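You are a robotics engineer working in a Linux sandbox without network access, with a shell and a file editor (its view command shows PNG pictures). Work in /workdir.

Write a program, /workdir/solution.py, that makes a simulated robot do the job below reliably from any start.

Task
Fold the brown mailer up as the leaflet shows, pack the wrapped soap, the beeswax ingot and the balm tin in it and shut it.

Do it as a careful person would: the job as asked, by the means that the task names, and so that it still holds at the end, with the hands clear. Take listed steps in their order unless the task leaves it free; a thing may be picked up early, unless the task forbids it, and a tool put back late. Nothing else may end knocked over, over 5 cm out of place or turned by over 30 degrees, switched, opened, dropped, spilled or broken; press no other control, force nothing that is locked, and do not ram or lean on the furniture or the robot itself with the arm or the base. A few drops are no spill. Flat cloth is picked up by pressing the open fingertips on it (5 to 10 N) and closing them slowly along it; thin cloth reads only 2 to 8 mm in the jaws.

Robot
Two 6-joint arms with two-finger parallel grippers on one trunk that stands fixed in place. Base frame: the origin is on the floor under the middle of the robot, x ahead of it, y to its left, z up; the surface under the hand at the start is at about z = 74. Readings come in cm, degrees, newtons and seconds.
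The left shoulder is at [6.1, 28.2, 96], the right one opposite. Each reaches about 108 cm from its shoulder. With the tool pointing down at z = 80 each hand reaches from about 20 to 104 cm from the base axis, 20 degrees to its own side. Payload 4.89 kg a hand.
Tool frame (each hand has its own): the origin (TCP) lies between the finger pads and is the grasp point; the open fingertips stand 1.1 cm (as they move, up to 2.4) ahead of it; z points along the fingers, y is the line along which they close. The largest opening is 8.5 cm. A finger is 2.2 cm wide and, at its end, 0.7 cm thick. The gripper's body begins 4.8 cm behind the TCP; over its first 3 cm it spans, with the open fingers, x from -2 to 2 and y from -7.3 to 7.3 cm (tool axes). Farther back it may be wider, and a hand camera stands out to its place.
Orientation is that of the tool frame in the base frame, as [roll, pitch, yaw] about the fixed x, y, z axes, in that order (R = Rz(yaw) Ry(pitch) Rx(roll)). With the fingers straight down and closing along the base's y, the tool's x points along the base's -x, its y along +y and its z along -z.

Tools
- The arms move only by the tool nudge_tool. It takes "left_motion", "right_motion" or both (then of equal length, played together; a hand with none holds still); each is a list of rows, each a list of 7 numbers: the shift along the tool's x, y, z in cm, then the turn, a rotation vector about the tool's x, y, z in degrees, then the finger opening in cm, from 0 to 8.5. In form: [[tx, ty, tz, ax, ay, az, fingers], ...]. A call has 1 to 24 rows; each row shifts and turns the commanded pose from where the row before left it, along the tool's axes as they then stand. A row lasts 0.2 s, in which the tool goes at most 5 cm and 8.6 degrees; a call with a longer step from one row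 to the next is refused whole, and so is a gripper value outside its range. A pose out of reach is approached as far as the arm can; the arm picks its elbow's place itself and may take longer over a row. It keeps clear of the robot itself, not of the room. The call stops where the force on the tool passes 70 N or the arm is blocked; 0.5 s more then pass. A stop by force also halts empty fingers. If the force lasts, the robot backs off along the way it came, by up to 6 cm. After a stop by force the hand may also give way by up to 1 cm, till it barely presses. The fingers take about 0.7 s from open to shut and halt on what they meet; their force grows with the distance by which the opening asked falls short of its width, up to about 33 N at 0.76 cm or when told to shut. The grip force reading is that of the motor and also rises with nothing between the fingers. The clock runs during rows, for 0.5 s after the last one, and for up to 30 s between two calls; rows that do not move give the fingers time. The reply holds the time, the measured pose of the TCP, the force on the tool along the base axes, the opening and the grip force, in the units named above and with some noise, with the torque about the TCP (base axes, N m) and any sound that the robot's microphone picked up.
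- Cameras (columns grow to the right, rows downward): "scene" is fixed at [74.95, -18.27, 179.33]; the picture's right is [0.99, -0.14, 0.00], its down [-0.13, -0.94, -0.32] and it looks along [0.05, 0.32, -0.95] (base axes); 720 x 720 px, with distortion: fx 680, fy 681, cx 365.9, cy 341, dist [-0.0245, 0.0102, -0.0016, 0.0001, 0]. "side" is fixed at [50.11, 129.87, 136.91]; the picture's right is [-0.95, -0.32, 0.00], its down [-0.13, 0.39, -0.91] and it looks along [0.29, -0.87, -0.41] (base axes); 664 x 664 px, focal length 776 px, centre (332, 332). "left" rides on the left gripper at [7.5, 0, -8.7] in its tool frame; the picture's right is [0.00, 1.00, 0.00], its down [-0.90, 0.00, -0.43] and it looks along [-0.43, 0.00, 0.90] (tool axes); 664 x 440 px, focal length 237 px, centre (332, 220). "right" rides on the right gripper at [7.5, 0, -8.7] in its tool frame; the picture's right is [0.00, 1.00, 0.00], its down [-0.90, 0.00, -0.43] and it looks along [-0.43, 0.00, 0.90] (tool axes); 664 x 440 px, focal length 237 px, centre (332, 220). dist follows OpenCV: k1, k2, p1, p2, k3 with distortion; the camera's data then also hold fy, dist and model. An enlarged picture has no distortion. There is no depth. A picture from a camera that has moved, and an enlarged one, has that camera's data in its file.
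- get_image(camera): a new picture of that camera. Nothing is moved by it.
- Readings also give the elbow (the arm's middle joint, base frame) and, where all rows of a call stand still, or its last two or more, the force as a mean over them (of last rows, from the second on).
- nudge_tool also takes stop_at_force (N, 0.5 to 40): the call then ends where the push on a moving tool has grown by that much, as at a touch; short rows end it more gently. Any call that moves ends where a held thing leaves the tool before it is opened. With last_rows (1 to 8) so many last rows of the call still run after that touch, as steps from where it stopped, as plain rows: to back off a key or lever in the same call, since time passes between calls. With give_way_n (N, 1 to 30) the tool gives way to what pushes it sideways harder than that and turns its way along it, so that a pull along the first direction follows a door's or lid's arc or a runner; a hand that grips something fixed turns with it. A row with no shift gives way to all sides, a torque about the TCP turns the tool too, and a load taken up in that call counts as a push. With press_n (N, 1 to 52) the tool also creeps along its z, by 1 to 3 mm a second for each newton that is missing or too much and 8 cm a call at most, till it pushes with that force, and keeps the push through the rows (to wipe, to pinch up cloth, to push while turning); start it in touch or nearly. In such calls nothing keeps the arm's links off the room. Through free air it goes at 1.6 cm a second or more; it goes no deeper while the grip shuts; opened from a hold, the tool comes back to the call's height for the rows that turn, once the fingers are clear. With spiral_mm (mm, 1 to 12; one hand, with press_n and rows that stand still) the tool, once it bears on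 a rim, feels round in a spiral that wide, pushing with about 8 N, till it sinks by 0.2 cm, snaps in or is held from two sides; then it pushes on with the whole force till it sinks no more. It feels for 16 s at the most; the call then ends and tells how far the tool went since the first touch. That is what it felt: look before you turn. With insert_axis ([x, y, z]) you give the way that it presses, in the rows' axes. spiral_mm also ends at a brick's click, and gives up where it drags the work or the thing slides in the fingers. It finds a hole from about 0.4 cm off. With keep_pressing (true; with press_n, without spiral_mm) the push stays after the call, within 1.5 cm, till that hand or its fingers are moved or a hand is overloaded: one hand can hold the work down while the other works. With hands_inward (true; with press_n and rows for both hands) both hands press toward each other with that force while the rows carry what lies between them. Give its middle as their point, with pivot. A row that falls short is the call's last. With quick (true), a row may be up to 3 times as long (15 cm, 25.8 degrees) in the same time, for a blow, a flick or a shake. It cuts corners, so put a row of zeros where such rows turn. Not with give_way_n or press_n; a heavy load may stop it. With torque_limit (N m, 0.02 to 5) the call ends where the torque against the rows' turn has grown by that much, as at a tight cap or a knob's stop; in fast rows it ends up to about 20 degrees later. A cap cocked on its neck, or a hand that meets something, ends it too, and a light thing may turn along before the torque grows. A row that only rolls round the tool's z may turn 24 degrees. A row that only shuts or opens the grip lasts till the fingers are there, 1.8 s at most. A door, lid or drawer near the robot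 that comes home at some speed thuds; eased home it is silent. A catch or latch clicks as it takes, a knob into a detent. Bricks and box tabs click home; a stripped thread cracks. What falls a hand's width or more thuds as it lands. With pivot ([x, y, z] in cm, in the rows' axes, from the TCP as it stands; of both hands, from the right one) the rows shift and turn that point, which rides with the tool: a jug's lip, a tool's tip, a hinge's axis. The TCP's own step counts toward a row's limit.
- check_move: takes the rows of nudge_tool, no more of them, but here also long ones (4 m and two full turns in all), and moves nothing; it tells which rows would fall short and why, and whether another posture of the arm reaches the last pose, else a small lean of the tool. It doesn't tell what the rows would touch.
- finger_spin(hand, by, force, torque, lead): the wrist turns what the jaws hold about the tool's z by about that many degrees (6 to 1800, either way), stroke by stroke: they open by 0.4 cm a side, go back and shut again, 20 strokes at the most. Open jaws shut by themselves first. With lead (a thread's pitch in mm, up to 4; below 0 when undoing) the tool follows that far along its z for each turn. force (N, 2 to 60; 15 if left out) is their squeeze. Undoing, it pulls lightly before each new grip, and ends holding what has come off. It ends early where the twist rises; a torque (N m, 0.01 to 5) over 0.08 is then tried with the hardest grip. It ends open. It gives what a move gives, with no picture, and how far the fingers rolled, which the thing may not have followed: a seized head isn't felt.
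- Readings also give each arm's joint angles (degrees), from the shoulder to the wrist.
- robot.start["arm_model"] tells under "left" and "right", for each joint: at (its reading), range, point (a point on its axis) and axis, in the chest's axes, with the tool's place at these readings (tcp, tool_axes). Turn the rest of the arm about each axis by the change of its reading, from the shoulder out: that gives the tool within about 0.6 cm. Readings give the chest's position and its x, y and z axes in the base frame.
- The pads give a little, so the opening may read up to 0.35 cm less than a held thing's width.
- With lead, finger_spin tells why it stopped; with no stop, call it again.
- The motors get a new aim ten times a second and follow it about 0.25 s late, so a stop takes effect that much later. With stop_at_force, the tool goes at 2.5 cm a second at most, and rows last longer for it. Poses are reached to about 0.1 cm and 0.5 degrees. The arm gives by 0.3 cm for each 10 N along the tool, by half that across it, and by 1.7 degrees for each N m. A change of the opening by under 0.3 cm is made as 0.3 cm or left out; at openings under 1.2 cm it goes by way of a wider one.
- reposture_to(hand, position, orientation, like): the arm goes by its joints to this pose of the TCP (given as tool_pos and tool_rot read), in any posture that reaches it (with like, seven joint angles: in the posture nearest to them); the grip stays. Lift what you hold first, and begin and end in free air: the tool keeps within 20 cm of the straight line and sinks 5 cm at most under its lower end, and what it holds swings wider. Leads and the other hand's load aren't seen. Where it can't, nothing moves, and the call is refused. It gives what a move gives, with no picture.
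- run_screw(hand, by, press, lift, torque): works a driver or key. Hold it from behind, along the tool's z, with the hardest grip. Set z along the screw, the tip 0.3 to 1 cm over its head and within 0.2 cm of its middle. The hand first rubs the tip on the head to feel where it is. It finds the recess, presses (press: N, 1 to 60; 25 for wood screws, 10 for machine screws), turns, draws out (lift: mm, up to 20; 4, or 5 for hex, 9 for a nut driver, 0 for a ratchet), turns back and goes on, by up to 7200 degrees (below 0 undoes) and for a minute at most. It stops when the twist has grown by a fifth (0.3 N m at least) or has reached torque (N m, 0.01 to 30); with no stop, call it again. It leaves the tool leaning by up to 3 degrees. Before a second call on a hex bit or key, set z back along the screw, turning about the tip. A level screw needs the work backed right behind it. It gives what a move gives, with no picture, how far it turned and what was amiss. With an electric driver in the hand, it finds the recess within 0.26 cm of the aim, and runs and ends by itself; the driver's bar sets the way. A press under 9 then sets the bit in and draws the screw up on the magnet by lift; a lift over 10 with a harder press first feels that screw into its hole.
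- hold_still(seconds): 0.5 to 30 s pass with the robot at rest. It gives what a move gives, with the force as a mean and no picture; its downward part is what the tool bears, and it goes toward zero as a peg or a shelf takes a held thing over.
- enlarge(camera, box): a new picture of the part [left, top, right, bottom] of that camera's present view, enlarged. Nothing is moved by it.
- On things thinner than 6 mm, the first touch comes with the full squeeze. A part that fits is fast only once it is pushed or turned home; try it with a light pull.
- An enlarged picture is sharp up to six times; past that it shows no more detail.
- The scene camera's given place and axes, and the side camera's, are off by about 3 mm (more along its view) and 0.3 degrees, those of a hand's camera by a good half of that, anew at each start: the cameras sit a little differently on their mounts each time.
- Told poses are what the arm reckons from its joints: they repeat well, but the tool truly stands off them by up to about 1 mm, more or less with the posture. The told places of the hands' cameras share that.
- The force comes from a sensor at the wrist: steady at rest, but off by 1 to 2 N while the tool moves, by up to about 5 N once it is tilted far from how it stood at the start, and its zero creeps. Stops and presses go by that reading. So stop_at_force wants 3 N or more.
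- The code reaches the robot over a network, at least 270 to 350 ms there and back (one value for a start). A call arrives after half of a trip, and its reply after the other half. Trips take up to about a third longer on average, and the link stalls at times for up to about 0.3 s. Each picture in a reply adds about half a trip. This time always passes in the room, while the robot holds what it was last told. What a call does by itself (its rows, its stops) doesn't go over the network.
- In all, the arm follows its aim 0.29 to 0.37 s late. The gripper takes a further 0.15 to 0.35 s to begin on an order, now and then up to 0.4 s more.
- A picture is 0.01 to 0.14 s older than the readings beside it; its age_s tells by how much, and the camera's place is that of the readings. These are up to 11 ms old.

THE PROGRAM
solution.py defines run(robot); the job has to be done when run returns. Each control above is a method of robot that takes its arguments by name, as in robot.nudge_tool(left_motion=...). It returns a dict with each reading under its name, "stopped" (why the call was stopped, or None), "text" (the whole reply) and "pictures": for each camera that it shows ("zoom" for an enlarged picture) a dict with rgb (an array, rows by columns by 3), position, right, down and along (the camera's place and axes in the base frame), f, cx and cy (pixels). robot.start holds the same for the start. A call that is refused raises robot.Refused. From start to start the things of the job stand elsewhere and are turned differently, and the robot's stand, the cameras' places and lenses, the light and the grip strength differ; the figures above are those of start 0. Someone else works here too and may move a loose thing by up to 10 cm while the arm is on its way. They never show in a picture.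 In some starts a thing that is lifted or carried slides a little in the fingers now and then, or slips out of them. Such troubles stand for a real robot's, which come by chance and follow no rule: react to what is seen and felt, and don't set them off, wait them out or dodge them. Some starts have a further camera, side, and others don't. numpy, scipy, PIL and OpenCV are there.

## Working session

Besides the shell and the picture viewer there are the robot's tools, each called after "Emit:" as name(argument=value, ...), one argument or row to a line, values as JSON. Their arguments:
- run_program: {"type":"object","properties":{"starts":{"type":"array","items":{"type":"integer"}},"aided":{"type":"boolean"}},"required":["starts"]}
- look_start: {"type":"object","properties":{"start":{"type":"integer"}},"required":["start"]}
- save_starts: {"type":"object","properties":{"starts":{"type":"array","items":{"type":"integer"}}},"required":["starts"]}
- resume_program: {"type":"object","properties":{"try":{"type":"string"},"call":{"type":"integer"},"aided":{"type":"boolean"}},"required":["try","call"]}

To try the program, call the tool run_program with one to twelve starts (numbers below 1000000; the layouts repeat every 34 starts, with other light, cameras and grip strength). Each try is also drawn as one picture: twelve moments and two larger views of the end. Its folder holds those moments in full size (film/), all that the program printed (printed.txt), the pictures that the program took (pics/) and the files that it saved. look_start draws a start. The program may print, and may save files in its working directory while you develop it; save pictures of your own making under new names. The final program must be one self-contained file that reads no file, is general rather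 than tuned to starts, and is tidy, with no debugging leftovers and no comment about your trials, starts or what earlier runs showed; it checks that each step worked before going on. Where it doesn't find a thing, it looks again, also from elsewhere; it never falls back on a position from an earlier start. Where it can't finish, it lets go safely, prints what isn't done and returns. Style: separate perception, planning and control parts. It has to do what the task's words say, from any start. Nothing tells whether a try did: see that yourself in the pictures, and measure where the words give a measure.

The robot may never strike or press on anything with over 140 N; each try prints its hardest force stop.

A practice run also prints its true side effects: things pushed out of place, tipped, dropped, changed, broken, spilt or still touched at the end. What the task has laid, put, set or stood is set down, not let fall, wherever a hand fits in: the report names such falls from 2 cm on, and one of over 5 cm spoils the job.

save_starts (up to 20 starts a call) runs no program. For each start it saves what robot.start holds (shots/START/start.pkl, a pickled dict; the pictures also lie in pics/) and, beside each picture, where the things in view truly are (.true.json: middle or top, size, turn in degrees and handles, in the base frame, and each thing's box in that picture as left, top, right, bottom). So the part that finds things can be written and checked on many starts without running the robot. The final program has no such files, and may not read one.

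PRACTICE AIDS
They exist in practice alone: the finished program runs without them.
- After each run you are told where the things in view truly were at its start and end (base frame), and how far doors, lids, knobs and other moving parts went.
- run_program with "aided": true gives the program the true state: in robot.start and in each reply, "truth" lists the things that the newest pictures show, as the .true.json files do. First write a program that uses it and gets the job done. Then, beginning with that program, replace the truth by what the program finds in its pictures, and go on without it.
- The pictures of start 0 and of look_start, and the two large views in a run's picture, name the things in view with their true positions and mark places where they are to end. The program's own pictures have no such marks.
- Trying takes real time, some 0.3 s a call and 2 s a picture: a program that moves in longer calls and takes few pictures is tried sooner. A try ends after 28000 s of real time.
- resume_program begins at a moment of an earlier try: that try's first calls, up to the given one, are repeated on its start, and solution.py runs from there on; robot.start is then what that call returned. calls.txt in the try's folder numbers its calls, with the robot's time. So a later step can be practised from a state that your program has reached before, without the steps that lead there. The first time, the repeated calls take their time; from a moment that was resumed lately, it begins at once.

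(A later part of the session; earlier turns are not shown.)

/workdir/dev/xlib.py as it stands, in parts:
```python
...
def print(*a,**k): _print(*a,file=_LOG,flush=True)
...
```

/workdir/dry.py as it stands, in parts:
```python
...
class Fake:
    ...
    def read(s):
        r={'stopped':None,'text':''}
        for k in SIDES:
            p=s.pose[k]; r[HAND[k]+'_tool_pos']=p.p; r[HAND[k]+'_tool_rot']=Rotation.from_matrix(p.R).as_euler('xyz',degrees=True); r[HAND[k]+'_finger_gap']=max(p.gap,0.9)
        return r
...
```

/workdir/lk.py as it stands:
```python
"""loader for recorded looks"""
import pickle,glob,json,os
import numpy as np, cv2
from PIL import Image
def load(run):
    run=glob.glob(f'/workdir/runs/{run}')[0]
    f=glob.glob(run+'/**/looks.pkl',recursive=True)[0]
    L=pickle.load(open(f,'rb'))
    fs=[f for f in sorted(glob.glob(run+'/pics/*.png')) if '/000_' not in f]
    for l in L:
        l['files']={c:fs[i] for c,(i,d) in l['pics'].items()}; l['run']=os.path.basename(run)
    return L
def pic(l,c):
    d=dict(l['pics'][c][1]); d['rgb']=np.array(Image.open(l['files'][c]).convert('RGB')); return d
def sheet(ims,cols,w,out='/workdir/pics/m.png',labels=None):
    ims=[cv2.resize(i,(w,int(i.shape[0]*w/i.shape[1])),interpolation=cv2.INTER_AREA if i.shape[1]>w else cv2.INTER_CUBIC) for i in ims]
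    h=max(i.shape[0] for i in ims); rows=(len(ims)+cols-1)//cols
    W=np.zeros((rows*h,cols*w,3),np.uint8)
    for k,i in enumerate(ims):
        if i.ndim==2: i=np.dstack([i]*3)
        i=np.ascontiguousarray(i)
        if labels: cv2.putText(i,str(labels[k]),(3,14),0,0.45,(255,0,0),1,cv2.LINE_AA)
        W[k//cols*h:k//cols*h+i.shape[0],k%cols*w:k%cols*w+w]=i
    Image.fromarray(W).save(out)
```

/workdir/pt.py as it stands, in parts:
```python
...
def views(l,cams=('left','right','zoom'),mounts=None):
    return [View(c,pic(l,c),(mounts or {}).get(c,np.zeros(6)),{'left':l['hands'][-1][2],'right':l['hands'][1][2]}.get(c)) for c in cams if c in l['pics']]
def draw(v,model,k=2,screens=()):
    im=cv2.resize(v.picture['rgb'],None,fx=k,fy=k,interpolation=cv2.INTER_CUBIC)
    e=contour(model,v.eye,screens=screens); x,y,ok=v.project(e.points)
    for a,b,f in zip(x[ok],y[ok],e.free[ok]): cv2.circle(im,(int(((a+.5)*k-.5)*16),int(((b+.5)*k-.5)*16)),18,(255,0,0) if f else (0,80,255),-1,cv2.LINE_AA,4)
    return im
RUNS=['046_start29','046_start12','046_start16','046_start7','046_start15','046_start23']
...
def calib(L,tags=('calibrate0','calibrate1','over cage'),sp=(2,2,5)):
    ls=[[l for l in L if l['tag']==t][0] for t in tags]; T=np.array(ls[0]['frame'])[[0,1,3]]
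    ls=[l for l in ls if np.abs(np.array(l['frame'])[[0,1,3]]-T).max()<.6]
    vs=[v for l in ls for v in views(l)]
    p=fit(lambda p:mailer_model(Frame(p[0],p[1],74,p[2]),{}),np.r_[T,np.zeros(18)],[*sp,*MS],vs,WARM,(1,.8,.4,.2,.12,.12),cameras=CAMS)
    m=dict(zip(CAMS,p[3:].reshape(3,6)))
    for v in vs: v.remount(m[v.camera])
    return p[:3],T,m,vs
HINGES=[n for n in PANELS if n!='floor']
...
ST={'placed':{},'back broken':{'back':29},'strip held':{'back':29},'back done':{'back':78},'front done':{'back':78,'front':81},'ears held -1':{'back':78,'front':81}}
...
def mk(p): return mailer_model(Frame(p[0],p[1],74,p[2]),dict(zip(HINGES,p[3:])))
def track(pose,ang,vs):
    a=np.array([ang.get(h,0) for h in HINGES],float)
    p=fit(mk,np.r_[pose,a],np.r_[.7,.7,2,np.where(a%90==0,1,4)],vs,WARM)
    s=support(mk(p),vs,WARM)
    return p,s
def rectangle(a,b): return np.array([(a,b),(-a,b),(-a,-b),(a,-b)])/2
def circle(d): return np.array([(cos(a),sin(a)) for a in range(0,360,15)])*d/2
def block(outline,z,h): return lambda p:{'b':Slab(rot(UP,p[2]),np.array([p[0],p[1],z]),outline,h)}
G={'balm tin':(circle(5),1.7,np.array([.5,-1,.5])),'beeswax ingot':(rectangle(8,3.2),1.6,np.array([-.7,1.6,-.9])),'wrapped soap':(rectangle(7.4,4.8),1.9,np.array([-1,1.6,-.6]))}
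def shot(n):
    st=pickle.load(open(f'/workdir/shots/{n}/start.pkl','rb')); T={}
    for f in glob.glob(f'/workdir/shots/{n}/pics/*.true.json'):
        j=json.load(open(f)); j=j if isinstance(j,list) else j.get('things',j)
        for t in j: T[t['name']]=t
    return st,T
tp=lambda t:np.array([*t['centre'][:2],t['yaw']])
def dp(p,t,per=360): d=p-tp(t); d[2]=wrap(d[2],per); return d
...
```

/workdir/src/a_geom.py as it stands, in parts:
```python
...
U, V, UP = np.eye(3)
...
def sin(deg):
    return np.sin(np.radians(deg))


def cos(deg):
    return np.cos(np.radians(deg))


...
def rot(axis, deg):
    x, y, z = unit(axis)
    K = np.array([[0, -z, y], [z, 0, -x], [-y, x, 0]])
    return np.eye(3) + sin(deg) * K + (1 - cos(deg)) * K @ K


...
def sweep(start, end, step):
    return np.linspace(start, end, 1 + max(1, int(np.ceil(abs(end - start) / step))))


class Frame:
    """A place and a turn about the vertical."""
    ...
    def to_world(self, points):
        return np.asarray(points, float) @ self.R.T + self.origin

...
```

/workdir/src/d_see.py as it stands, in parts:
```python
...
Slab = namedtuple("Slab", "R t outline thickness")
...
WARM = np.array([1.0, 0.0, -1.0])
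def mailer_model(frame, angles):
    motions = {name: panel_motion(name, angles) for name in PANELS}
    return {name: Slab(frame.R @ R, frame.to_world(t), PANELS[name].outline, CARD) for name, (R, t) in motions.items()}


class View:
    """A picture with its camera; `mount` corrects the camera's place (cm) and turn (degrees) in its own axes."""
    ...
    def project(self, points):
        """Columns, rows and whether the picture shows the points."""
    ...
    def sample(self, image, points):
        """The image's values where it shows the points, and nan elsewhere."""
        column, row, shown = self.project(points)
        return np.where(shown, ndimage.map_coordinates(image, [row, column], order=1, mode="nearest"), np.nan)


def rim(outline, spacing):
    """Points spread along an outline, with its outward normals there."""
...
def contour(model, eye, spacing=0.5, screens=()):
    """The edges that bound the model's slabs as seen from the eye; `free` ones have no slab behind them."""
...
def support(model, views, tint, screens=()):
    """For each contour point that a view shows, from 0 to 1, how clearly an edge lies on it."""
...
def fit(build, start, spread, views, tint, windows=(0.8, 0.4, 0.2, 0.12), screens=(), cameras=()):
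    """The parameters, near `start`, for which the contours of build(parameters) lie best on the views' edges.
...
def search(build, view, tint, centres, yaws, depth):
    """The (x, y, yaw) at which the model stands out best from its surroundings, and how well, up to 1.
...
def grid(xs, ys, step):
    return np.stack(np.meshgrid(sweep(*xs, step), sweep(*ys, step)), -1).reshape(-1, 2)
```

```bash
cd /workdir; cat > /tmp/x.py <<'E'
exec(open('/workdir/pt.py').read())
M=pickle.load(open('/tmp/mounts.pkl','rb'))
ims=[]
for run in RUNS:
    L=load(run)
    for l in L:
        if l['tag'] in('near balm tin',):
            v=views(l,('right',),M[run])[0]; t=l['truth']['balm tin']
            im=draw(v,block(circle(5),t['foot_top_z'][0],1.7)(tp(t)),4)
            x,y,_=v.project(np.array(t['centre'])); ims.append(im[int(y*4)-220:int(y*4)+220,int(x*4)-220:int(x*4)+220])
        if l['tag'] in('packed balm tin',):
            v=views(l,('right',),M[run])[0]; t=l['truth']['balm tin']
            im=draw(v,block(circle(5),t['foot_top_z'][0],1.7)(tp(t)),4)
            x,y,_=v.project(np.array(t['centre'])); ims.append(im[int(y*4)-220:int(y*4)+220,int(x*4)-220:int(x*4)+220])
sheet(ims[:8],4,340)
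print(l['truth']['balm tin'])
E
python3 -c "exec(open('/tmp/x.py').read())"
```

```text
{'name': 'balm tin', 'centre': [70.7, 16.3, 75.1], 'size': [5.0, 5.0, 1.7], 'yaw': 175.0, 'tilt': 0, 'foot_top_z': [74.3, 76.0]}
```

View /workdir/pics/m.png

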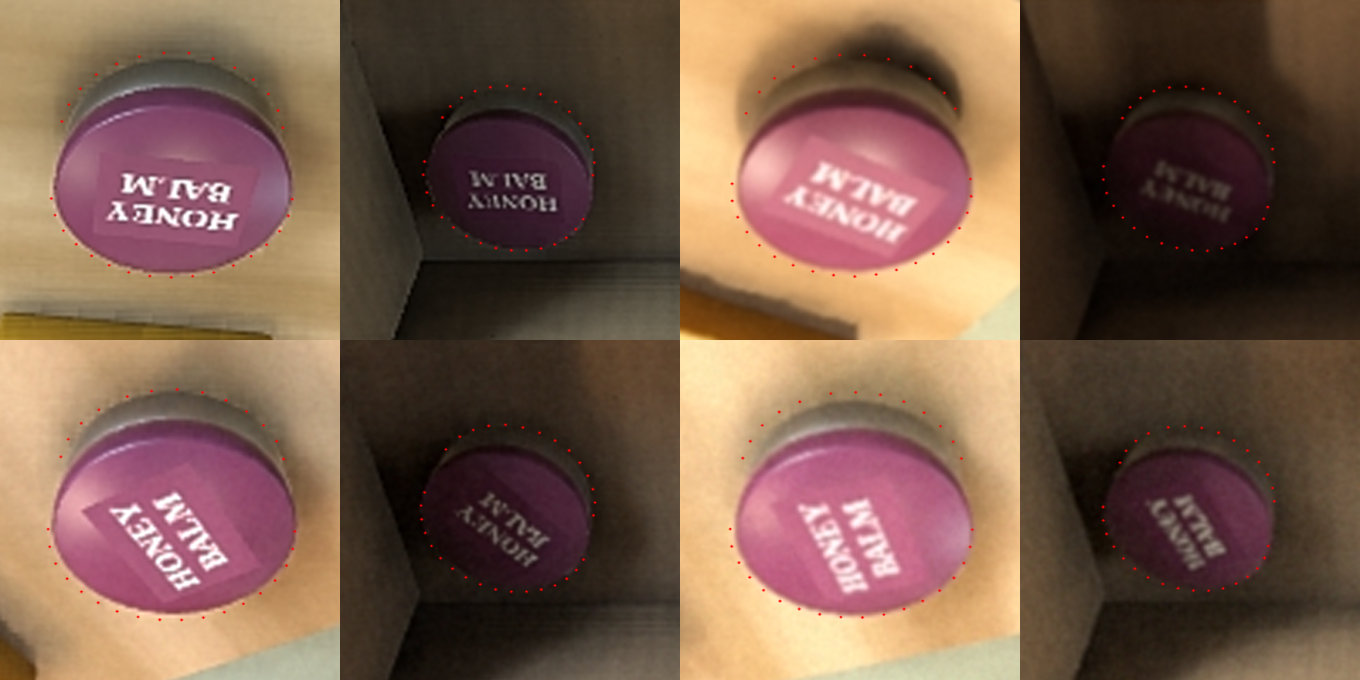

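```bash
cd /workdir; cat > /tmp/x.py <<'E'
exec(open('/workdir/pt.py').read())
M=pickle.load(open('/tmp/mounts.pkl','rb'))
S=[]
for run in RUNS:
    L=load(run)
    for l in L:
        if l['tag'] in('near balm tin','packed balm tin'):
            S.append((views(l,('right',),M[run])[0],l['truth']['balm tin']))
for z0,z1,d in ((1.0,1.7,4.9),(1.1,1.6,4.9),(1.15,1.6,4.85),(1.2,1.55,4.9)):
    E=[];Su=[]
    for v,t in S:
        b=block(circle(d),t['foot_top_z'][0]+z0,z1-z0); tint=G['balm tin'][2]
        p=fit(b,tp(t)+[.4,-.3,0],(1,1,.01),[v],tint,(.5,.3,.15,.1))
        E.append(dp(p,t)[:2]); Su.append(support(b(p),[v],tint).mean())
    print(z0,z1,d,np.mean(E,0),np.abs(E).max(0),np.array(Su))
# table edge
ims=[]
for run in RUNS:
    L=load(run)
    ls=[l for l in L if l['tag'] in('aside','calibrate0','calibrate1','placed')][:4]
    for l in ls:
        if run in RUNS[:3]:
            ims.append(pic(l,'right'))
sheet(ims,4,400)
E
python3 -c "exec(open('/tmp/x.py').read())"
```

```text
1.0 1.7 4.9 [0.08 0.03] [0.25 0.1 ] [1.   1.   1.   0.81 1.   0.96 1.   0.99 1.   0.92]
1.1 1.6 4.9 [0.07 0.04] [0.2 0.1] [1.   1.   1.   0.88 1.   0.98 1.   1.   1.   0.96]
1.15 1.6 4.85 [0.04 0.06] [0.16 0.1 ] [1.   1.   1.   0.89 1.   0.98 1.   1.   1.   0.95]
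1.2 1.55 4.9 [0.05 0.05] [0.16 0.1 ] [1.   1.   1.   0.9  1.   0.98 1.   1.   1.   0.96]Traceback (most recent call last):
  File "<string>", line 1, in <module>
    exec(open('/tmp/x.py').read())
    ~~~~^^^^^^^^^^^^^^^^^^^^^^^^^^
  File "<string>", line 24, in <module>
  File "/workdir/lk.py", line 16, in sheet
    ims=[cv2.resize(i,(w,int(i.shape[0]*w/i.shape[1])),interpolation=cv2.INTER_AREA if i.shape[1]>w else cv2.INTER_CUBIC) for i in ims]
                             ^^^^^^^
AttributeError: 'dict' object has no attribute 'shape'
```

View /workdir/pics/m.png

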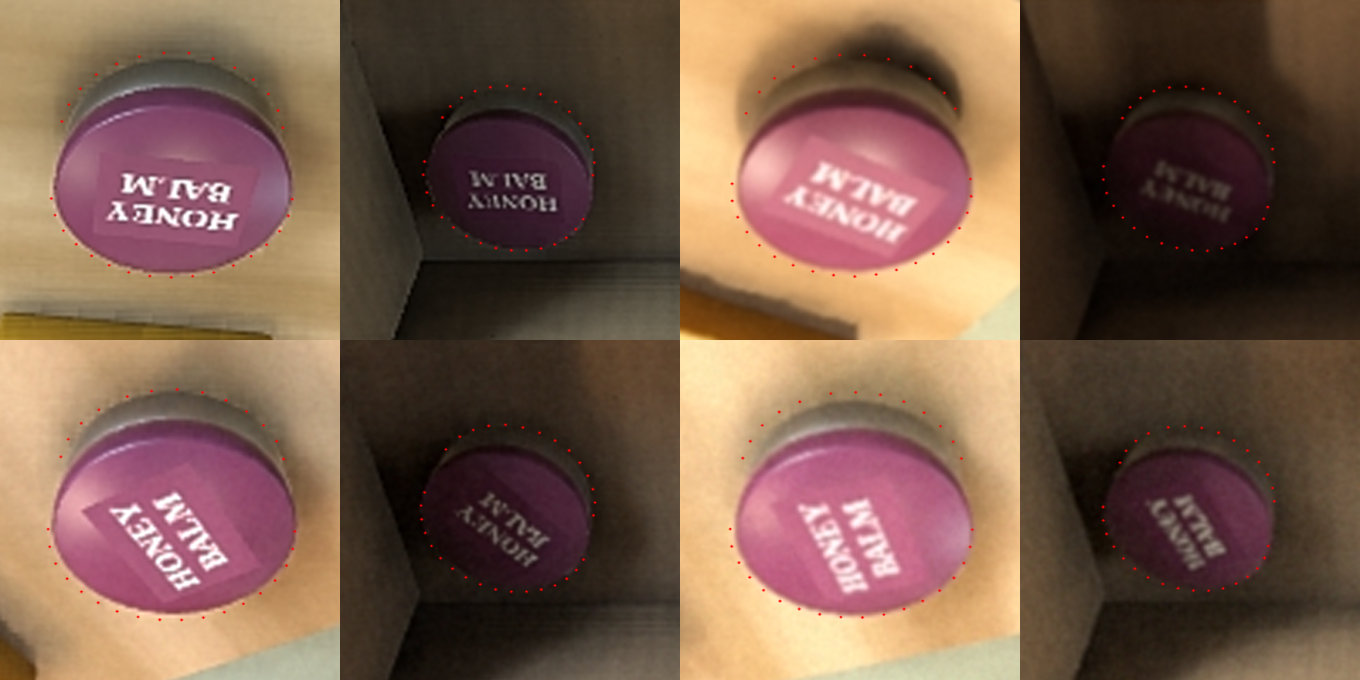

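```bash
cd /workdir; cat > /tmp/x.py <<'E'
exec(open('/workdir/pt.py').read())
M=pickle.load(open('/tmp/mounts.pkl','rb'))
ims=[]
for run in RUNS:
    L=load(run)
    ls=[l for l in L if l['tag'] in('aside','calibrate0','calibrate1','placed')][:4]
    for l in ls:
        if run in RUNS[:3]:
            ims.append(pic(l,'right')['rgb'])
sheet(ims,4,400)
E
python3 -c "exec(open('/tmp/x.py').read())"
```

```text
(no output)
```

View /workdir/pics/m.png

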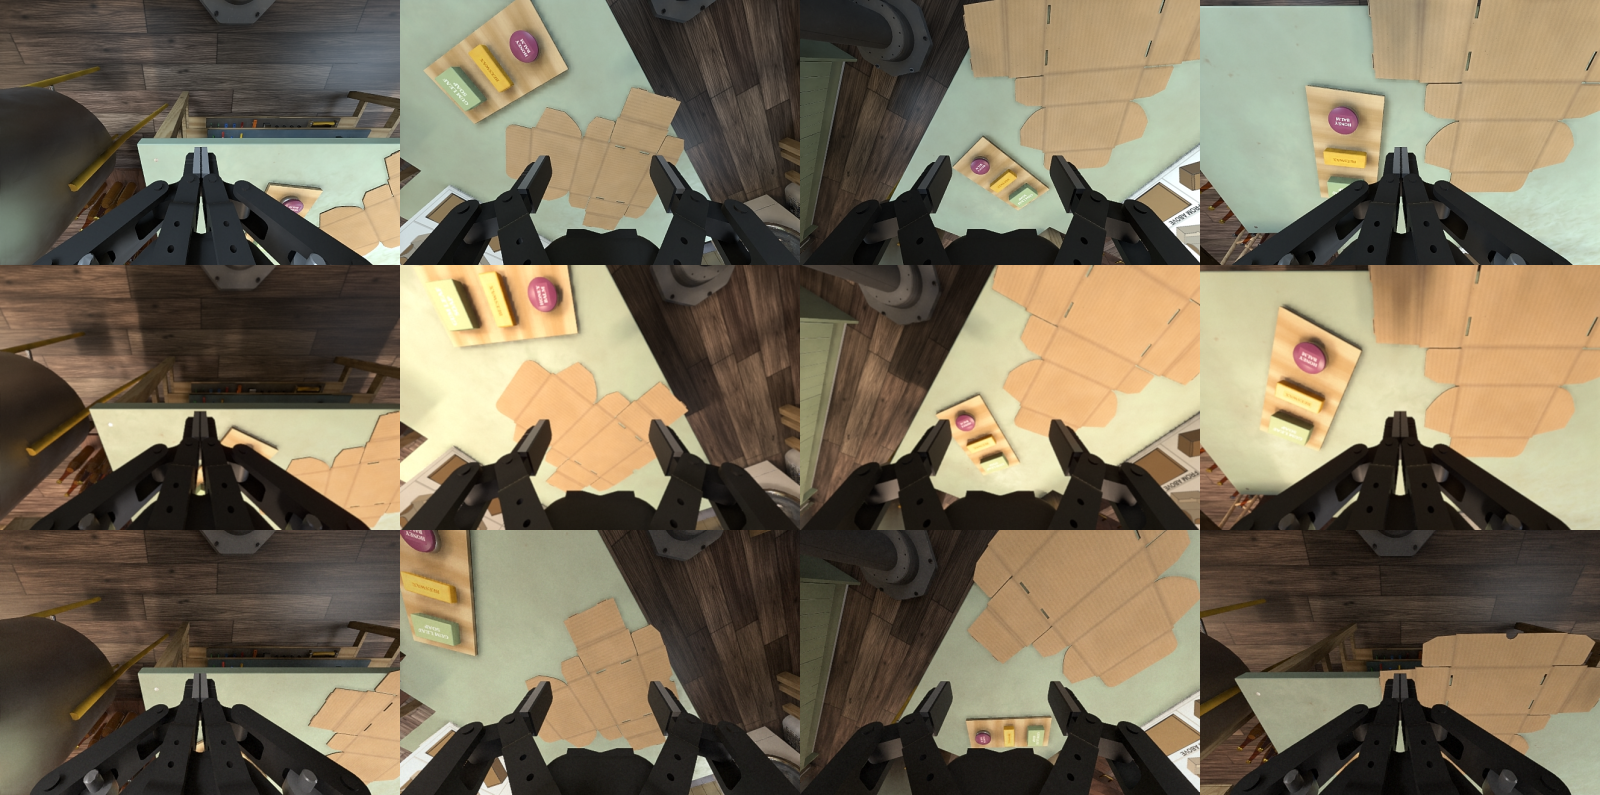

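```bash
cd /workdir; cat > /tmp/x.py <<'E'
exec(open('/workdir/pt.py').read())
M=pickle.load(open('/tmp/mounts.pkl','rb'))
GREEN=np.array([-1,1.3,0])
strip=np.array([(-40,0),(40,0),(40,6),(-40,6)],float)
def desk(p): return {'t':Slab(rot(UP,p[2]),np.array([p[0],p[1],73.99]),strip,0.01)}
for run in RUNS:
    L=load(run)
    ls=[[l for l in L if l['tag']==t][0] for t in('calibrate0','calibrate1','over cage')]
    vs=[v for l in ls for v in views(l,mounts=M[run])]
    scr=list(mailer_model(Frame(*ls[0]['frame']),{}).values())
    sc=views(L[0],('scene',),{'scene':M[run]['zoom']})[0]
    t0=time.time()
    p0,s=search(desk,sc,GREEN,grid((40,75),(22,22),0.5)[::1],sweep(-100,-80,1),0.6)
    use=[v for v in vs if v.eye[0]>p0[0]+1]
    p=fit(desk,p0,(1,.01,2),use,GREEN,(.8,.4,.2,.12),screens=scr)
    print(run,p0,round(s,2),p,len(use),[v.camera[0] for v in use],support(desk(p),use,GREEN,scr).mean().round(2),round(time.time()-t0,2))
    for v in use: print('    ',v.camera,fit(desk,p0,(1,.01,2),[v],GREEN,(.8,.4,.2,.12),screens=scr),end='')
    print()
print()
for n in range(34):
    st,T=shot(n); v=View('scene',st['pictures']['scene'],np.zeros(6))
    p0,s=search(desk,v,GREEN,grid((40,75),(22,22),0.5)[::1],sweep(-100,-80,1),0.6)
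    print(n,p0,round(s,2),end='; ')
E
python3 -c "exec(open('/tmp/x.py').read())"
```

```text
046_start29 [ 57.  22. -90.] 0.41 [ 57.08  22.   -90.02] 9 ['l', 'r', 'z', 'l', 'r', 'z', 'l', 'r', 'z'] 0.34 0.36
     left [ 56.93  22.   -90.26]     right [ 57.02  22.   -90.05]     zoom [ 57.04  22.   -90.1 ]     left [ 57.01  22.   -90.29]     right [ 57.05  22.   -90.11]     zoom [ 57.04  22.   -90.1 ]     left [ 56.99  22.   -89.99]     right [ 57.18  22.   -90.17]     zoom [ 57.05  22.   -90.07]
046_start12 [ 56.5  22.  -90. ] 0.5 [ 57.    22.   -89.96] 9 ['l', 'r', 'z', 'l', 'r', 'z', 'l', 'r', 'z'] 0.42 0.37
     left [ 56.86  22.   -90.06]     right [ 56.91  22.   -89.95]     zoom [ 57.04  22.   -89.96]     left [ 57.    22.   -89.95]     right [ 57.    22.   -90.08]     zoom [ 57.05  22.   -89.95]     left [ 56.5  22.  -90. ]     right [ 57.11  22.   -89.83]     zoom [ 56.43  22.   -92.95]
046_start16 [ 56.5  22.  -90. ] 0.45 [ 57.13  22.   -89.97] 8 ['l', 'r', 'z', 'l', 'r', 'z', 'l', 'z'] 0.32 0.24
     left [ 56.93  22.   -90.18]     right [ 57.1   22.   -89.96]     zoom [ 57.12  22.   -90.11]     left [ 57.1   22.   -90.06]     right [ 57.22  22.   -90.16]     zoom [ 57.12  22.   -90.12]     left [ 56.5  22.  -90. ]     zoom [ 57.03  22.   -90.35]
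046_start7 [ 56.5  22.  -90. ] 0.44 [ 56.98  22.   -90.04] 9 ['l', 'r', 'z', 'l', 'r', 'z', 'l', 'r', 'z'] 0.34 0.27
     left [ 56.75  22.   -90.27]     right [ 56.91  22.   -89.89]     zoom [ 56.98  22.   -90.05]     left [ 57.06  22.   -90.29]     right [ 56.98  22.   -90.08]     zoom [ 56.99  22.   -90.05]     left [ 59.45  22.   -88.57]     right [ 57.1   22.   -89.97]     zoom [ 57.39  22.   -88.39]
046_start15 [ 57.  22. -90.] 0.48 [ 57.06  22.   -90.  ] 9 ['l', 'r', 'z', 'l', 'r', 'z', 'l', 'r', 'z'] 0.35 0.26
     left [ 56.97  22.   -90.08]     right [ 56.93  22.   -89.96]     zoom [ 57.09  22.   -90.  ]     left [ 57.08  22.   -90.  ]     right [ 57.04  22.   -89.93]     zoom [ 57.09  22.   -89.97]     left [ 56.49  22.   -88.99]     right [ 57.07  22.   -89.99]     zoom [ 57.09  22.   -89.98]
046_start23 [ 57.  22. -89.] 0.35 [ 57.12  22.   -89.94] 9 ['l', 'r', 'z', 'l', 'r', 'z', 'l', 'r', 'z'] 0.25 0.27
     left [ 56.96  22.   -90.07]     right [ 57.01  22.   -89.8 ]     zoom [ 57.03  22.   -90.09]     left [ 57.21  22.   -89.87]     right [ 57.07  22.   -89.82]     zoom [ 57.32  22.   -89.61]     left [ 57.27  22.   -89.8 ]     right [ 57.16  22.   -89.14]     zoom [ 57.19  22.   -89.8 ]

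0 [ 57.  22. -92.] 0.31; 1 [ 57.5  22.  -90. ] 0.51; 2 [ 57.  22. -90.] 0.37; 3 [ 56.5  22.  -90. ] 0.46; 4 [ 57.  22. -91.] 0.29; 5 [ 57.5  22.  -90. ] 0.42; 6 [ 57.  22. -90.] 0.33; 7 [ 57.5  22.  -90. ] 0.37; 8 [ 56.5  22.  -90. ] 0.48; 9 [ 56.5  22.  -89. ] 0.32; 10 [ 57.  22. -89.] 0.5; 11 [ 56.5  22.  -89. ] 0.42; 12 [ 57.  22. -89.] 0.43; 13 [ 56.5  22.  -90. ] 0.37; 14 [ 58.5  22.  -90. ] 0.5; 15 [ 57.  22. -90.] 0.38; 16 [ 56.5  22.  -90. ] 0.31; 17 [ 56.5  22.  -90. ] 0.45; 18 [ 57.5  22.  -90. ] 0.46; 19 [ 56.5  22.  -90. ] 0.37; 20 [ 57.  22. -90.] 0.37; 21 [ 57.5  22.  -90. ] 0.39; 22 [ 57.  22. -90.] 0.45; 23 [ 56.  22. -90.] 0.31; 24 [ 57.  22. -90.] 0.38; 25 [ 57.5  22.  -90. ] 0.37; 26 [ 57.  22. -90.] 0.32; 27 [ 57.5  22.  -90. ] 0.51; 28 [ 57.5  22.  -90. ] 0.5; 29 [ 56.  22. -89.] 0.47; 30 [ 56.  22. -90.] 0.36; 31 [ 57.  22. -90.] 0.37; 32 [ 56.5  22.  -90. ] 0.39; 33 [ 57.5  22.  -90. ] 0.41; 
```

```bash
cd /workdir; grep -l "drag" runs/*/*/log.txt runs/*/log.txt 2>/dev/null | head; for f in $(grep -l "\] drag" $(find runs -name log.txt)); do echo $f; grep -B5 -A3 "\] drag" $f | cut -c1-170 | head -12; done | head -60; grep -l MOVED $(find runs -name log.txt); ls src/old dev
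```

```text
runs/008_start33/log.txt
runs/010_start33/log.txt
runs/010_start5/log.txt
runs/045_start19/log.txt
runs/045_start25/log.txt
runs/010_start5/log.txt
frame [75.2 28.6 74. ] -84.5
[1]  t=1.7 rt=2.5  | l tip=[ 0.01 -0.07 13.91] err=[ 0.01 -0.07  0.02] 0.1d F=[-0.07  0.31  0.  ] g=8.52 pan=0 | r tip=[ 56.4  -25.69  24.95] err=[0.01 0.03 0.06] 0.2d F=
[3] press t=5.5 rt=4.0  | l tip=[0.01 0.04 0.24] err=[0.01 0.04 0.17] 0.1d F=[-0.85 -1.53  4.7 ] g=8.52 pan=0 
[4] drag n=8 v=1 g=8.5 tilt=0 t=7.9 rt=10.0  | l tip=[-6.99  0.66  0.27] err=[-0.03 -0.01  0.18] 0.2d F=[ 2.65 -0.66  4.5 ] g=8.56 pan=-6 
[6] LOOK  t=9.5 ([75.3, 31.5, 74.1], -86.0, 0) {}
frame [75.3  31.48 74.  ] -86.07
   MOVED [0.1  2.88 0.  ] of [0. 7. 0.] -1.6 of 0
[8] press t=13.9 rt=5.4  | l tip=[-0.01 -0.03  0.27] err=[-0.01 -0.03  0.69] 0.1d F=[-0.   -4.41 15.9 ] g=8.56 pan=-2 
[9] drag n=25 v=1 g=8.5 tilt=0 t=16.3 rt=7.7  | l tip=[ 6.74 -0.38  0.21] err=[-0.22  0.1   0.6 ] 0.9d F=[-5.83 -0.3  11.7 ] g=8.64 pan=4 
[11] LOOK  t=17.9 ([75.6, 27.6, 74.2], -84.0, 0) {}
frame [75.6 27.6 74. ] -84.5
   MOVED [ 0.3  -3.88  0.  ] of [ 0. -7.  0.] 1.6 of 0
runs/045_start25/log.txt
[16]  check_move right hand would fall short: row 1, 2 (row 1: joint 3 at its end (1 is at the shoulder); short by 25
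[17]  t=17.2  | r [  0.1  -17.84  22.11] F[-0.6  0.2  0.1] g8.52/0 p30
[18]  t=20.5  | r [  5.85 -43.62  18.  ] F[-0.3  0.1  0.1] g0.0/31 p14
[19] to hold t=23.5  | l [-0.02  3.98  1.53] F[-0.4 -0.5  0.4] g8.52/0 p1
[20] hold t=25.4  | l [-0.05  4.01  0.25] F[-3.2 -1.4 11.3] g8.56/0 p1
[21] drag t=28.8  | l [-11.68   5.35   0.23] F[ 4.6 -1.  10.5] g8.64/2 p-6
[22]  t=30.6  | l [-11.97   5.23  13.96] F[-0.3  0.4 -0.3] g8.52/0 p-6
[25] LOOK dragged (71.32 29.28 -38.7 t0) 
[26]  check_move every row is in reach
runs/008_start33/log.txt
frame [73.28 28.84 74.  ] -96.69
[1] up t=2.4 rt=4.1  | l tip=[ 0.05  4.02 12.  ] err=[ 0.05  0.01 -0.01] 0.2d F=[0.2  0.83 0.4 ] g=8.51 | r tip=[ 36.52 -21.23  18.6 ] err=[-0.03 -0.08  0.02] 0.3d F=[-0.
[3] touch t=6.2 rt=5.4 TOUCH | l tip=[-0.01  4.    0.29] err=[-0.01 -0.    0.78] 0.2d F=[-0.02  1.    1.8 ] g=8.51 
[4] press t=7.8 rt=6.3  | l tip=[0.01 4.01 0.29] err=[ 0.01  0.01 -0.02] 0.2d F=[ 0.29 -1.58  8.5 ] g=8.57 
[5] drag t=11.5 rt=17.1  | l tip=[-0.01  4.22  0.32] err=[-0.01  0.22  0.  ] 0.4d F=[-0.7  4.2  6.8] g=8.57 
[6] off t=12.6 rt=4.0  | l tip=[-0.05  3.74  3.61] err=[-0.05 -0.26 -0.4 ] 0.2d F=[-0.4  0.7  0.4] g=8.51 
[7] LOOK  t=12.6 ([63.9, 28.6, 74.1], -93.0, 0) {}
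frame [63.88 28.64 74.  ] -93.07
runs/045_start19/log.txt
[14]  check_move right hand would fall short: row 1, 2 (row 1: joint 3 at its end (1 is at the shoulder); short by 20
[15]  t=15.2  | r [  5.56 -15.11  22.01] F[-0.1 -0.2  0.6] g8.51/0 p30
[16]  t=17.6  | r [ 14.74 -40.38  17.95] F[-0.2 -0.3 -0.1] g0.0/19 p14
[17] to hold t=20.6  | l [0.07 3.94 1.59] F[0.1 0.5 0.2] g8.51/0 p0
[18] hold t=22.4  | l [0.05 3.97 0.28] F[-3.  -2.8 13.3] g8.57/2 p0
[19] drag t=25.8  | l [-11.5    6.58   0.28] F[ 4.8  0.6 10.5] g8.64/2 p-8
[20]  t=27.6  | l [-11.72   6.53  14.02] F[-0.  -0.3 -0.1] g8.51/0 p-8
[23] LOOK dragged (68.92 30.76 -44.4 t0) 
[24]  check_move every row is in reach
runs/010_start33/log.txt
frame [73.28 28.84 74.  ] -96.69
[1]  t=1.6 rt=2.4  | l tip=[-0.02  0.04 13.87] err=[-0.02  0.04 -0.02] 0.1d F=[-0.23  0.27  0.6 ] g=8.51 pan=-0 | r tip=[ 60.6  -11.31  24.98] err=[ 0.03 -0.02  0.09] 0.1
[3] press t=5.3 rt=3.7  | l tip=[-0.    0.    0.27] err=[0.  0.  0.2] 0.1d F=[-0.39 -0.95  5.9 ] g=8.51 pan=-0 
[4] drag n=8 v=1 g=8.5 tilt=0 t=7.6 rt=9.6  | l tip=[-6.92 -0.81  0.29] err=[0.03 0.   0.2 ] 0.2d F=[2.86 0.54 4.9 ] g=8.57 pan=-6 
[6] LOOK  t=9.2 ([73.5, 31.7, 74.1], -98.0, 0) {}
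frame [73.48 31.68 74.  ] -98.41
   MOVED [0.2  2.84 0.  ] of [0. 7. 0.] -1.7 of 0
[8] press t=13.3 rt=4.9  | l tip=[0.03 0.03 0.28] err=[0.04 0.03 0.7 ] 0.2d F=[ 0.05 -4.44 16.2 ] g=8.57 pan=-3 
[9] drag n=25 v=1 g=8.5 tilt=0 t=15.6 rt=7.6  | l tip=[6.61 1.14 0.28] err=[-0.3   0.12  0.66] 0.9d F=[-5.13 -2.88 17.3 ] g=8.65 pan=3 
[11] LOOK  t=17.1 ([73.8, 27.9, 74.1], -96.0, 0) {}
frame [73.76 27.88 74.  ] -96.37
   MOVED [ 0.28 -3.8   0.  ] of [ 0. -7.  0.] 2.0 of 0
runs/010_start5/log.txt
runs/010_start33/log.txt
dev:
e1.py
e2.py
e3.py
e4.py
e5.py
e6.py
e7.py
xlib.py

src/old:
e10.py
e11.py
e12.py
e13.py
e14.py
e15.py
e16.py
e17.py
e18.py
e19.py
e20.py
e21.py
e22.py
e23.py
e24.py
e8.py
e9.py
y_steps.py
```

```bash
cd /workdir; cat > /tmp/x.py <<'E'
exec(open('/workdir/pt.py').read())
for run in RUNS:
    L=load(run)
    for tags in (('calibrate0','calibrate1'),('calibrate0','calibrate1','over cage')):
        p,T,m,vs=calib(L,tags)
        E=[]
        for l in L:
            if l['tag'] in ('placed','strip held','back done','ears held -1','ears held 1','strip held 1','half rolled 1','strip held -1','half rolled -1','slid','wing held 1','wing held -1','flap done'):
                Tt=np.array(l['frame'])[[0,1,3]]
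                q,s=track(Tt,ST[l['tag']],views(l,mounts=m)); E.append(q[:3]-Tt)
        print(run,len(tags),p-T,np.abs(E).mean(0),np.abs(E).max(0),np.round([support(mk(np.r_[p,np.zeros(len(HINGES))]),[v],WARM).mean() for v in vs],2))
E
python3 -c "exec(open('/tmp/x.py').read())"
```

```text
046_start29 2 [-0.12 -0.04 -0.1 ] [0.07 0.03 0.16] [0.12 0.09 0.53] [0.92 0.95 0.85 0.96 0.94 0.86]
046_start29 3 [-0.02 -0.05 -0.22] [0.05 0.03 0.16] [0.12 0.06 0.65] [0.94 0.94 0.85 0.96 0.93 0.86 1.   0.96 0.87]
046_start12 2 [-0.17 -0.03  0.04] [0.05 0.04 0.16] [0.15 0.14 0.44] [0.79 0.89 0.97 0.92 0.95 0.96]
046_start12 3 [-0.13 -0.02  0.05] [0.04 0.03 0.16] [0.11 0.14 0.34] [0.8  0.87 0.97 0.93 0.95 0.96 1.   0.94 0.91]
046_start16 2 [-0.02 -0.11 -0.05] [0.05 0.06 0.13] [0.16 0.13 0.28] [0.96 0.9  0.89 0.98 0.95 0.91]
046_start16 3 [ 0.01 -0.11  0.  ] [0.05 0.06 0.1 ] [0.13 0.15 0.18] [0.96 0.91 0.89 0.98 0.95 0.91 0.99 0.96 0.77]
046_start7 2 [-0.2  -0.13  0.25] [0.1  0.13 0.14] [0.19 0.21 0.24] [0.86 0.95 0.92 0.96 0.95 0.92]
046_start7 3 [-0.1  -0.1   0.16] [0.05 0.09 0.11] [0.16 0.16 0.22] [0.85 0.92 0.92 0.96 0.94 0.92 1.   0.89 0.88]
046_start15 2 [-0.06  0.1  -0.02] [0.05 0.09 0.07] [0.1  0.17 0.15] [0.92 0.76 0.88 0.97 0.92 0.85]
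046_start15 3 [0.01 0.08 0.04] [0.06 0.08 0.1 ] [0.12 0.16 0.18] [0.92 0.88 0.88 0.97 0.91 0.85 0.98 0.99 0.79]
046_start23 2 [-0.11  0.07  0.16] [0.06 0.05 0.16] [0.12 0.12 0.33] [0.82 0.91 0.9  0.95 0.96 0.9 ]
046_start23 3 [-0.03  0.04  0.23] [0.08 0.04 0.18] [0.17 0.08 0.35] [0.82 0.9  0.9  0.95 0.96 0.9  0.97 0.99 0.87]
```

```bash
cd /workdir; cat > /tmp/x.py <<'E'
exec(open('/workdir/pt.py').read())
M=pickle.load(open('/tmp/mounts.pkl','rb'))
rng=np.random.default_rng(0)
def msearch(build, views, tint, centres, yaws, depth):
    middle=centres.mean(0); shifts=np.pad(centres-middle,((0,0),(0,1)))[:,None]; scores=[]
    images=[v.logs@tint for v in views]
    for yaw in yaws:
        cs=[]
        for view,image in zip(views,images):
            edges=contour(build((*middle,yaw)),view.eye,1.5*depth)
            points,across=edges.points[edges.free],depth*edges.normals[edges.free]
            cs.append(view.sample(image,shifts+(points-across))-view.sample(image,shifts+(points+across)))
        scores.append(np.nan_to_num(np.clip(np.hstack(cs)/.2,-1,1)).mean(1))
    turn,place=np.unravel_index(np.argmax(scores),np.shape(scores))
    return np.array([*centres[place],yaws[turn]]),scores[turn][place]
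tags=('placed','back done','ears held 1','strip held 1','strip held -1','slid','packed beeswax ingot','wing held 1','flap done','shut')
for run in RUNS[:2]+RUNS[3:5]:
    L=load(run)
    for l in L:
        if l['tag'] in tags:
            T=np.array(l['frame'])[[0,1,3]]; vs=views(l,mounts=M[run]); A=ST[l['tag']]
            q,s=track(T,A,vs); o=f"{run[-2:]} {l['tag'][:13]:13s} ok {s.mean():.2f} |"
            for d in (1.5,3,8):
                a=rng.uniform(0,360); P=T+[d*cos(a),d*sin(a),rng.uniform(-1,1)*d*1.8]
                q,s=track(P,A,vs); o+=f" d{d}: err {np.hypot(*(q[:2]-T[:2])):.1f} s {s.mean():.2f}"
            t0=time.time()
            p,sc=msearch(lambda p:mailer_model(Frame(p[0],p[1],74,p[2]),A),vs,WARM,grid(P[0]+np.array([-11,11]),P[1]+np.array([-11,11]),1.2),P[2]+sweep(-20,20,5),1.1)
            q,s=track(p,A,vs); o+=f" | search {p-T} {sc:.2f} -> {np.hypot(*(q[:2]-T[:2])):.1f} s {s.mean():.2f} {time.time()-t0:.1f}s"
            print(o)
E
python3 -c "exec(open('/tmp/x.py').read())"
```

```text
29 placed        ok 0.86 | d1.5: err 0.0 s 0.86 d3: err 0.0 s 0.86 d8: err 7.2 s 0.11 | search [0.2  0.15 1.89] 0.48 -> 0.0 s 0.86 0.6s
29 back done     ok 0.72 | d1.5: err 0.0 s 0.72 d3: err 0.3 s 0.43 d8: err 7.5 s 0.13 | search [0.32 0.2  0.68] 0.32 -> 0.0 s 0.72 0.6s
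29 ears held 1   ok 0.71 | d1.5: err 0.1 s 0.71 d3: err 0.4 s 0.61 d8: err 7.8 s 0.12 | search [0.01 0.31 1.19] 0.42 -> 0.1 s 0.71 0.6s
29 strip held 1  ok 0.73 | d1.5: err 0.1 s 0.73 d3: err 0.0 s 0.65 d8: err 6.9 s 0.18 | search [ 0.23  0.5  -0.76] 0.44 -> 0.1 s 0.73 0.6s
29 strip held -1 ok 0.72 | d1.5: err 0.0 s 0.73 d3: err 0.3 s 0.57 d8: err 7.8 s 0.22 | search [ 0.9   0.17 -0.67] 0.41 -> 0.0 s 0.72 0.6s
29 slid          ok 0.77 | d1.5: err 0.0 s 0.77 d3: err 0.0 s 0.70 d8: err 8.3 s 0.19 | search [-0.37  0.47 -0.47] 0.49 -> 0.0 s 0.77 0.6s
29 packed beeswa ok 0.75 | d1.5: err 0.0 s 0.75 d3: err 2.9 s 0.47 d8: err 7.3 s 0.12 | search [-0.84  0.58 -0.13] 0.43 -> 0.0 s 0.75 0.5s
29 wing held 1   ok 0.82 | d1.5: err 0.1 s 0.82 d3: err 0.1 s 0.82 d8: err 7.4 s 0.31 | search [-0.59  0.39 -1.45] 0.42 -> 0.1 s 0.82 0.5s
29 flap done     ok 0.84 | d1.5: err 0.1 s 0.84 d3: err 4.0 s 0.42 d8: err 7.9 s 0.15 | search [ 0.5  -0.39 -7.71] 0.44 -> 0.1 s 0.84 0.6s
29 shut          ok 0.94 | d1.5: err 0.1 s 0.94 d3: err 0.0 s 0.70 d8: err 8.4 s 0.28 | search [0.39 0.41 2.1 ] 0.84 -> 0.0 s 0.94 0.6s
12 placed        ok 0.88 | d1.5: err 0.1 s 0.88 d3: err 0.1 s 0.88 d8: err 7.7 s 0.05 | search [-0.67  0.1  -0.05] 0.50 -> 0.1 s 0.88 0.6s
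12 back done     ok 0.71 | d1.5: err 0.1 s 0.71 d3: err 0.1 s 0.69 d8: err 6.8 s 0.10 | search [-0.3  -0.59  2.3 ] 0.42 -> 0.1 s 0.71 0.6s
12 ears held 1   ok 0.75 | d1.5: err 0.1 s 0.76 d3: err 2.7 s 0.26 d8: err 9.1 s 0.21 | search [-0.61 -0.27 -0.74] 0.41 -> 0.1 s 0.75 0.6s
12 strip held 1  ok 0.72 | d1.5: err 0.1 s 0.72 d3: err 0.5 s 0.55 d8: err 7.8 s 0.16 | search [-0.34  0.27 -1.77] 0.46 -> 0.1 s 0.72 0.6s
12 strip held -1 ok 0.71 | d1.5: err 0.1 s 0.70 d3: err 1.0 s 0.51 d8: err 8.3 s 0.06 | search [0.79 0.08 1.6 ] 0.37 -> 0.1 s 0.75 0.6s
12 slid          ok 0.93 | d1.5: err 0.1 s 0.93 d3: err 0.1 s 0.93 d8: err 6.7 s 0.17 | search [ 0.42 -0.36 -1.83] 0.59 -> 0.1 s 0.93 0.6s
12 packed beeswa ok 0.87 | d1.5: err 0.0 s 0.88 d3: err 0.2 s 0.89 d8: err 8.2 s 0.25 | search [ 0.75 -0.73 -2.71] 0.43 -> 0.2 s 0.89 0.6s
12 wing held 1   ok 0.92 | d1.5: err 0.1 s 0.92 d3: err 2.2 s 0.56 d8: err 9.5 s 0.17 | search [ 1.2  -0.08 -2.59] 0.33 -> 0.1 s 0.92 0.6s
12 flap done     ok 0.87 | d1.5: err 0.0 s 0.86 d3: err 0.0 s 0.86 d8: err 9.0 s 0.35 | search [ 0.2  -0.32 -3.94] 0.44 -> 0.0 s 0.88 0.6s
12 shut          ok 0.97 | d1.5: err 0.1 s 0.97 d3: err 0.1 s 0.97 d8: err 7.6 s 0.05 | search [ 0.29  0.81 -2.48] 0.79 -> 0.1 s 0.97 0.6s
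t7 placed        ok 0.86 | d1.5: err 0.1 s 0.86 d3: err 0.1 s 0.86 d8: err 7.7 s 0.10 | search [ 0.13  0.46 -2.44] 0.46 -> 0.1 s 0.86 0.5s
t7 back done     ok 0.62 | d1.5: err 0.1 s 0.62 d3: err 0.1 s 0.42 d8: err 8.9 s 0.07 | search [-0.49 -0.07  1.56] 0.29 -> 0.1 s 0.62 0.5s
t7 ears held 1   ok 0.66 | d1.5: err 0.1 s 0.66 d3: err 0.1 s 0.66 d8: err 7.8 s 0.12 | search [ 0.43  0.25 -1.36] 0.40 -> 0.1 s 0.66 0.6s
t7 strip held 1  ok 0.69 | d1.5: err 0.1 s 0.69 d3: err 0.2 s 0.62 d8: err 8.4 s 0.10 | search [ 0.58 -0.15 -0.21] 0.40 -> 0.1 s 0.69 0.6s
t7 strip held -1 ok 0.70 | d1.5: err 0.2 s 0.70 d3: err 0.2 s 0.61 d8: err 6.3 s 0.13 | search [0.63 0.   4.5 ] 0.36 -> 0.2 s 0.70 0.6s
t7 slid          ok 0.77 | d1.5: err 0.1 s 0.77 d3: err 2.2 s 0.56 d8: err 5.9 s 0.27 | search [-0.62 -0.77  0.84] 0.60 -> 0.1 s 0.77 0.6s
t7 packed beeswa ok 0.75 | d1.5: err 0.2 s 0.75 d3: err 2.5 s 0.62 d8: err 8.2 s 0.10 | search [-0.65  0.24  2.98] 0.51 -> 0.2 s 0.75 0.6s
t7 wing held 1   ok 0.78 | d1.5: err 0.1 s 0.78 d3: err 2.3 s 0.40 d8: err 8.2 s 0.25 | search [-0.42  0.41  0.46] 0.42 -> 0.1 s 0.78 0.7s
t7 flap done     ok 0.87 | d1.5: err 0.1 s 0.86 d3: err 1.4 s 0.44 d8: err 9.6 s 0.18 | search [-0.33 -0.2  -4.14] 0.44 -> 0.1 s 0.87 0.6s
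t7 shut          ok 0.91 | d1.5: err 0.2 s 0.92 d3: err 0.3 s 0.93 d8: err 7.2 s 0.16 | search [-0.38 -0.71 -2.85] 0.78 -> 0.3 s 0.93 0.6s
15 placed        ok 0.84 | d1.5: err 0.1 s 0.84 d3: err 0.1 s 0.84 d8: err 7.8 s 0.07 | search [-0.03 -0.28  0.41] 0.48 -> 0.1 s 0.84 0.6s
15 back done     ok 0.71 | d1.5: err 0.1 s 0.71 d3: err 0.4 s 0.55 d8: err 8.2 s 0.08 | search [-0.14 -0.01  0.75] 0.37 -> 0.1 s 0.71 0.6s
15 ears held 1   ok 0.68 | d1.5: err 0.1 s 0.68 d3: err 3.3 s 0.20 d8: err 7.5 s 0.11 | search [ 0.47 -0.26 -2.15] 0.43 -> 0.1 s 0.68 0.7s
15 strip held 1  ok 0.67 | d1.5: err 0.1 s 0.67 d3: err 0.1 s 0.67 d8: err 7.6 s 0.11 | search [0.31 0.46 1.22] 0.40 -> 0.1 s 0.67 0.6s
15 strip held -1 ok 0.69 | d1.5: err 0.1 s 0.69 d3: err 0.2 s 0.55 d8: err 7.8 s 0.19 | search [ 0.68  8.69 -2.97] 0.31 -> 9.4 s 0.31 0.6s
15 slid          ok 0.85 | d1.5: err 0.2 s 0.85 d3: err 0.2 s 0.85 d8: err 6.9 s 0.03 | search [-0.71  0.14  1.98] 0.55 -> 0.2 s 0.85 0.6s
15 packed beeswa ok 0.84 | d1.5: err 0.1 s 0.84 d3: err 2.6 s 0.40 d8: err 7.4 s 0.06 | search [ 0.53 -0.01 -0.73] 0.56 -> 0.1 s 0.84 0.6s
15 wing held 1   ok 0.86 | d1.5: err 0.2 s 0.85 d3: err 0.2 s 0.80 d8: err 7.0 s 0.16 | search [0.69 0.75 5.31] 0.33 -> 0.2 s 0.85 0.6s
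15 flap done     ok 0.93 | d1.5: err 0.1 s 0.93 d3: err 1.1 s 0.53 d8: err 6.8 s 0.28 | search [0.69 0.2  3.34] 0.55 -> 0.1 s 0.93 0.6s
15 shut          ok 0.96 | d1.5: err 0.2 s 0.96 d3: err 0.2 s 0.96 d8: err 8.0 s 0.17 | search [ 0.7  -0.02 -0.93] 0.77 -> 0.2 s 0.96 0.5s
```

```bash
cd /workdir; cat > /tmp/x.py <<'E'
exec(open('/workdir/pt.py').read())
M=pickle.load(open('/tmp/mounts.pkl','rb'))
def cols(v,T):
    def med(P): 
        c=np.column_stack([v.sample(v.logs[...,i],P) for i in range(3)]); return np.nanmedian(c,0)
    o={}
    for n in G:
        t=T[n]; L,W,H=t['size']; F=Frame(*t['centre'][:2],t['foot_top_z'][1],t['yaw'])
        P=rim(rectangle(L-1.4,W-1.4) if n!='balm tin' else circle(3.8),.3)[0]; o[n]=med(F.to_world(np.c_[P,0*P[:,0]]))
    t=T['beeswax ingot']; F=Frame(*t['centre'][:2],74.9,t['yaw'])
    P=rim(rectangle(11.5,24.5),.5)[0]; o['board']=med(F.to_world(np.c_[P,0*P[:,0]]))
    P=rim(rectangle(19,32),.5)[0]; o['table']=med(F.to_world(np.c_[P,0*P[:,0]-.9]))
    return o
C=[]
for run in RUNS:
    L=load(run); l=[l for l in L if l['tag']=='calibrate0'][0]
    C.append(cols(views(l,('right',),M[run])[0],l['truth']))
for n in range(34):
    st,T=shot(n)
    if all(k in T for k in G): C.append(cols(View('scene',st['pictures']['scene'],np.zeros(6)),T))
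for name,ws in (('wrapped soap',[(-1,1.6,-.6),(-1,2,-1),(-1,2.5,-1.5),(-1.3,3,-1.7)]),('beeswax ingot',[(-.7,1.6,-.9),(0,1,-1),(-.4,1.4,-1)]),('balm tin',[(.5,-1,.5),(.7,-1.2,.5)])):
  for w in ws:
    w=np.array(w)
    print(name,w,{b:np.nanpercentile([(c[name]-c[b])@w for c in C],[5,50,95]) for b in('board','table')},{k[:3]:np.nanmedian([(c[k]-c['board'])@w for c in C]).round(2) for k in G if k!=name})
print(len(C))
E
python3 -W ignore -c "exec(open('/tmp/x.py').read())"
```

```text
wrapped soap [-1.   1.6 -0.6] {'board': array([0.09, 0.2 , 0.22]), 'table': array([0.01, 0.09, 0.11])} {'bal': np.float64(-0.57), 'bee': np.float64(0.24)}
wrapped soap [-1  2 -1] {'board': array([0.1 , 0.19, 0.21]), 'table': array([0.06, 0.14, 0.16])} {'bal': np.float64(-0.74), 'bee': np.float64(0.39)}
wrapped soap [-1.   2.5 -1.5] {'board': array([0.09, 0.17, 0.21]), 'table': array([0.12, 0.2 , 0.23])} {'bal': np.float64(-0.96), 'bee': np.float64(0.56)}
wrapped soap [-1.3  3.  -1.7] {'board': array([0.12, 0.23, 0.27]), 'table': array([0.13, 0.23, 0.26])} {'bal': np.float64(-1.13), 'bee': np.float64(0.64)}
beeswax ingot [-0.7  1.6 -0.9] {'board': array([0.12, 0.34, 0.46]), 'table': array([0.16, 0.32, 0.44])} {'bal': np.float64(-0.6), 'wra': np.float64(0.13)}
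beeswax ingot [ 0  1 -1] {'board': array([0.11, 0.36, 0.55]), 'table': array([0.23, 0.5 , 0.7 ])} {'bal': np.float64(-0.44), 'wra': np.float64(-0.02)}
beeswax ingot [-0.4  1.4 -1. ] {'board': array([0.13, 0.37, 0.53]), 'table': array([0.21, 0.42, 0.59])} {'bal': np.float64(-0.56), 'wra': np.float64(0.06)}
balm tin [ 0.5 -1.   0.5] {'board': array([0.22, 0.37, 0.43]), 'table': array([0.26, 0.4 , 0.44])} {'bee': np.float64(-0.19), 'wra': np.float64(-0.09)}
balm tin [ 0.7 -1.2  0.5] {'board': array([0.26, 0.44, 0.51]), 'table': array([0.34, 0.5 , 0.55])} {'bee': np.float64(-0.2), 'wra': np.float64(-0.14)}
40
```

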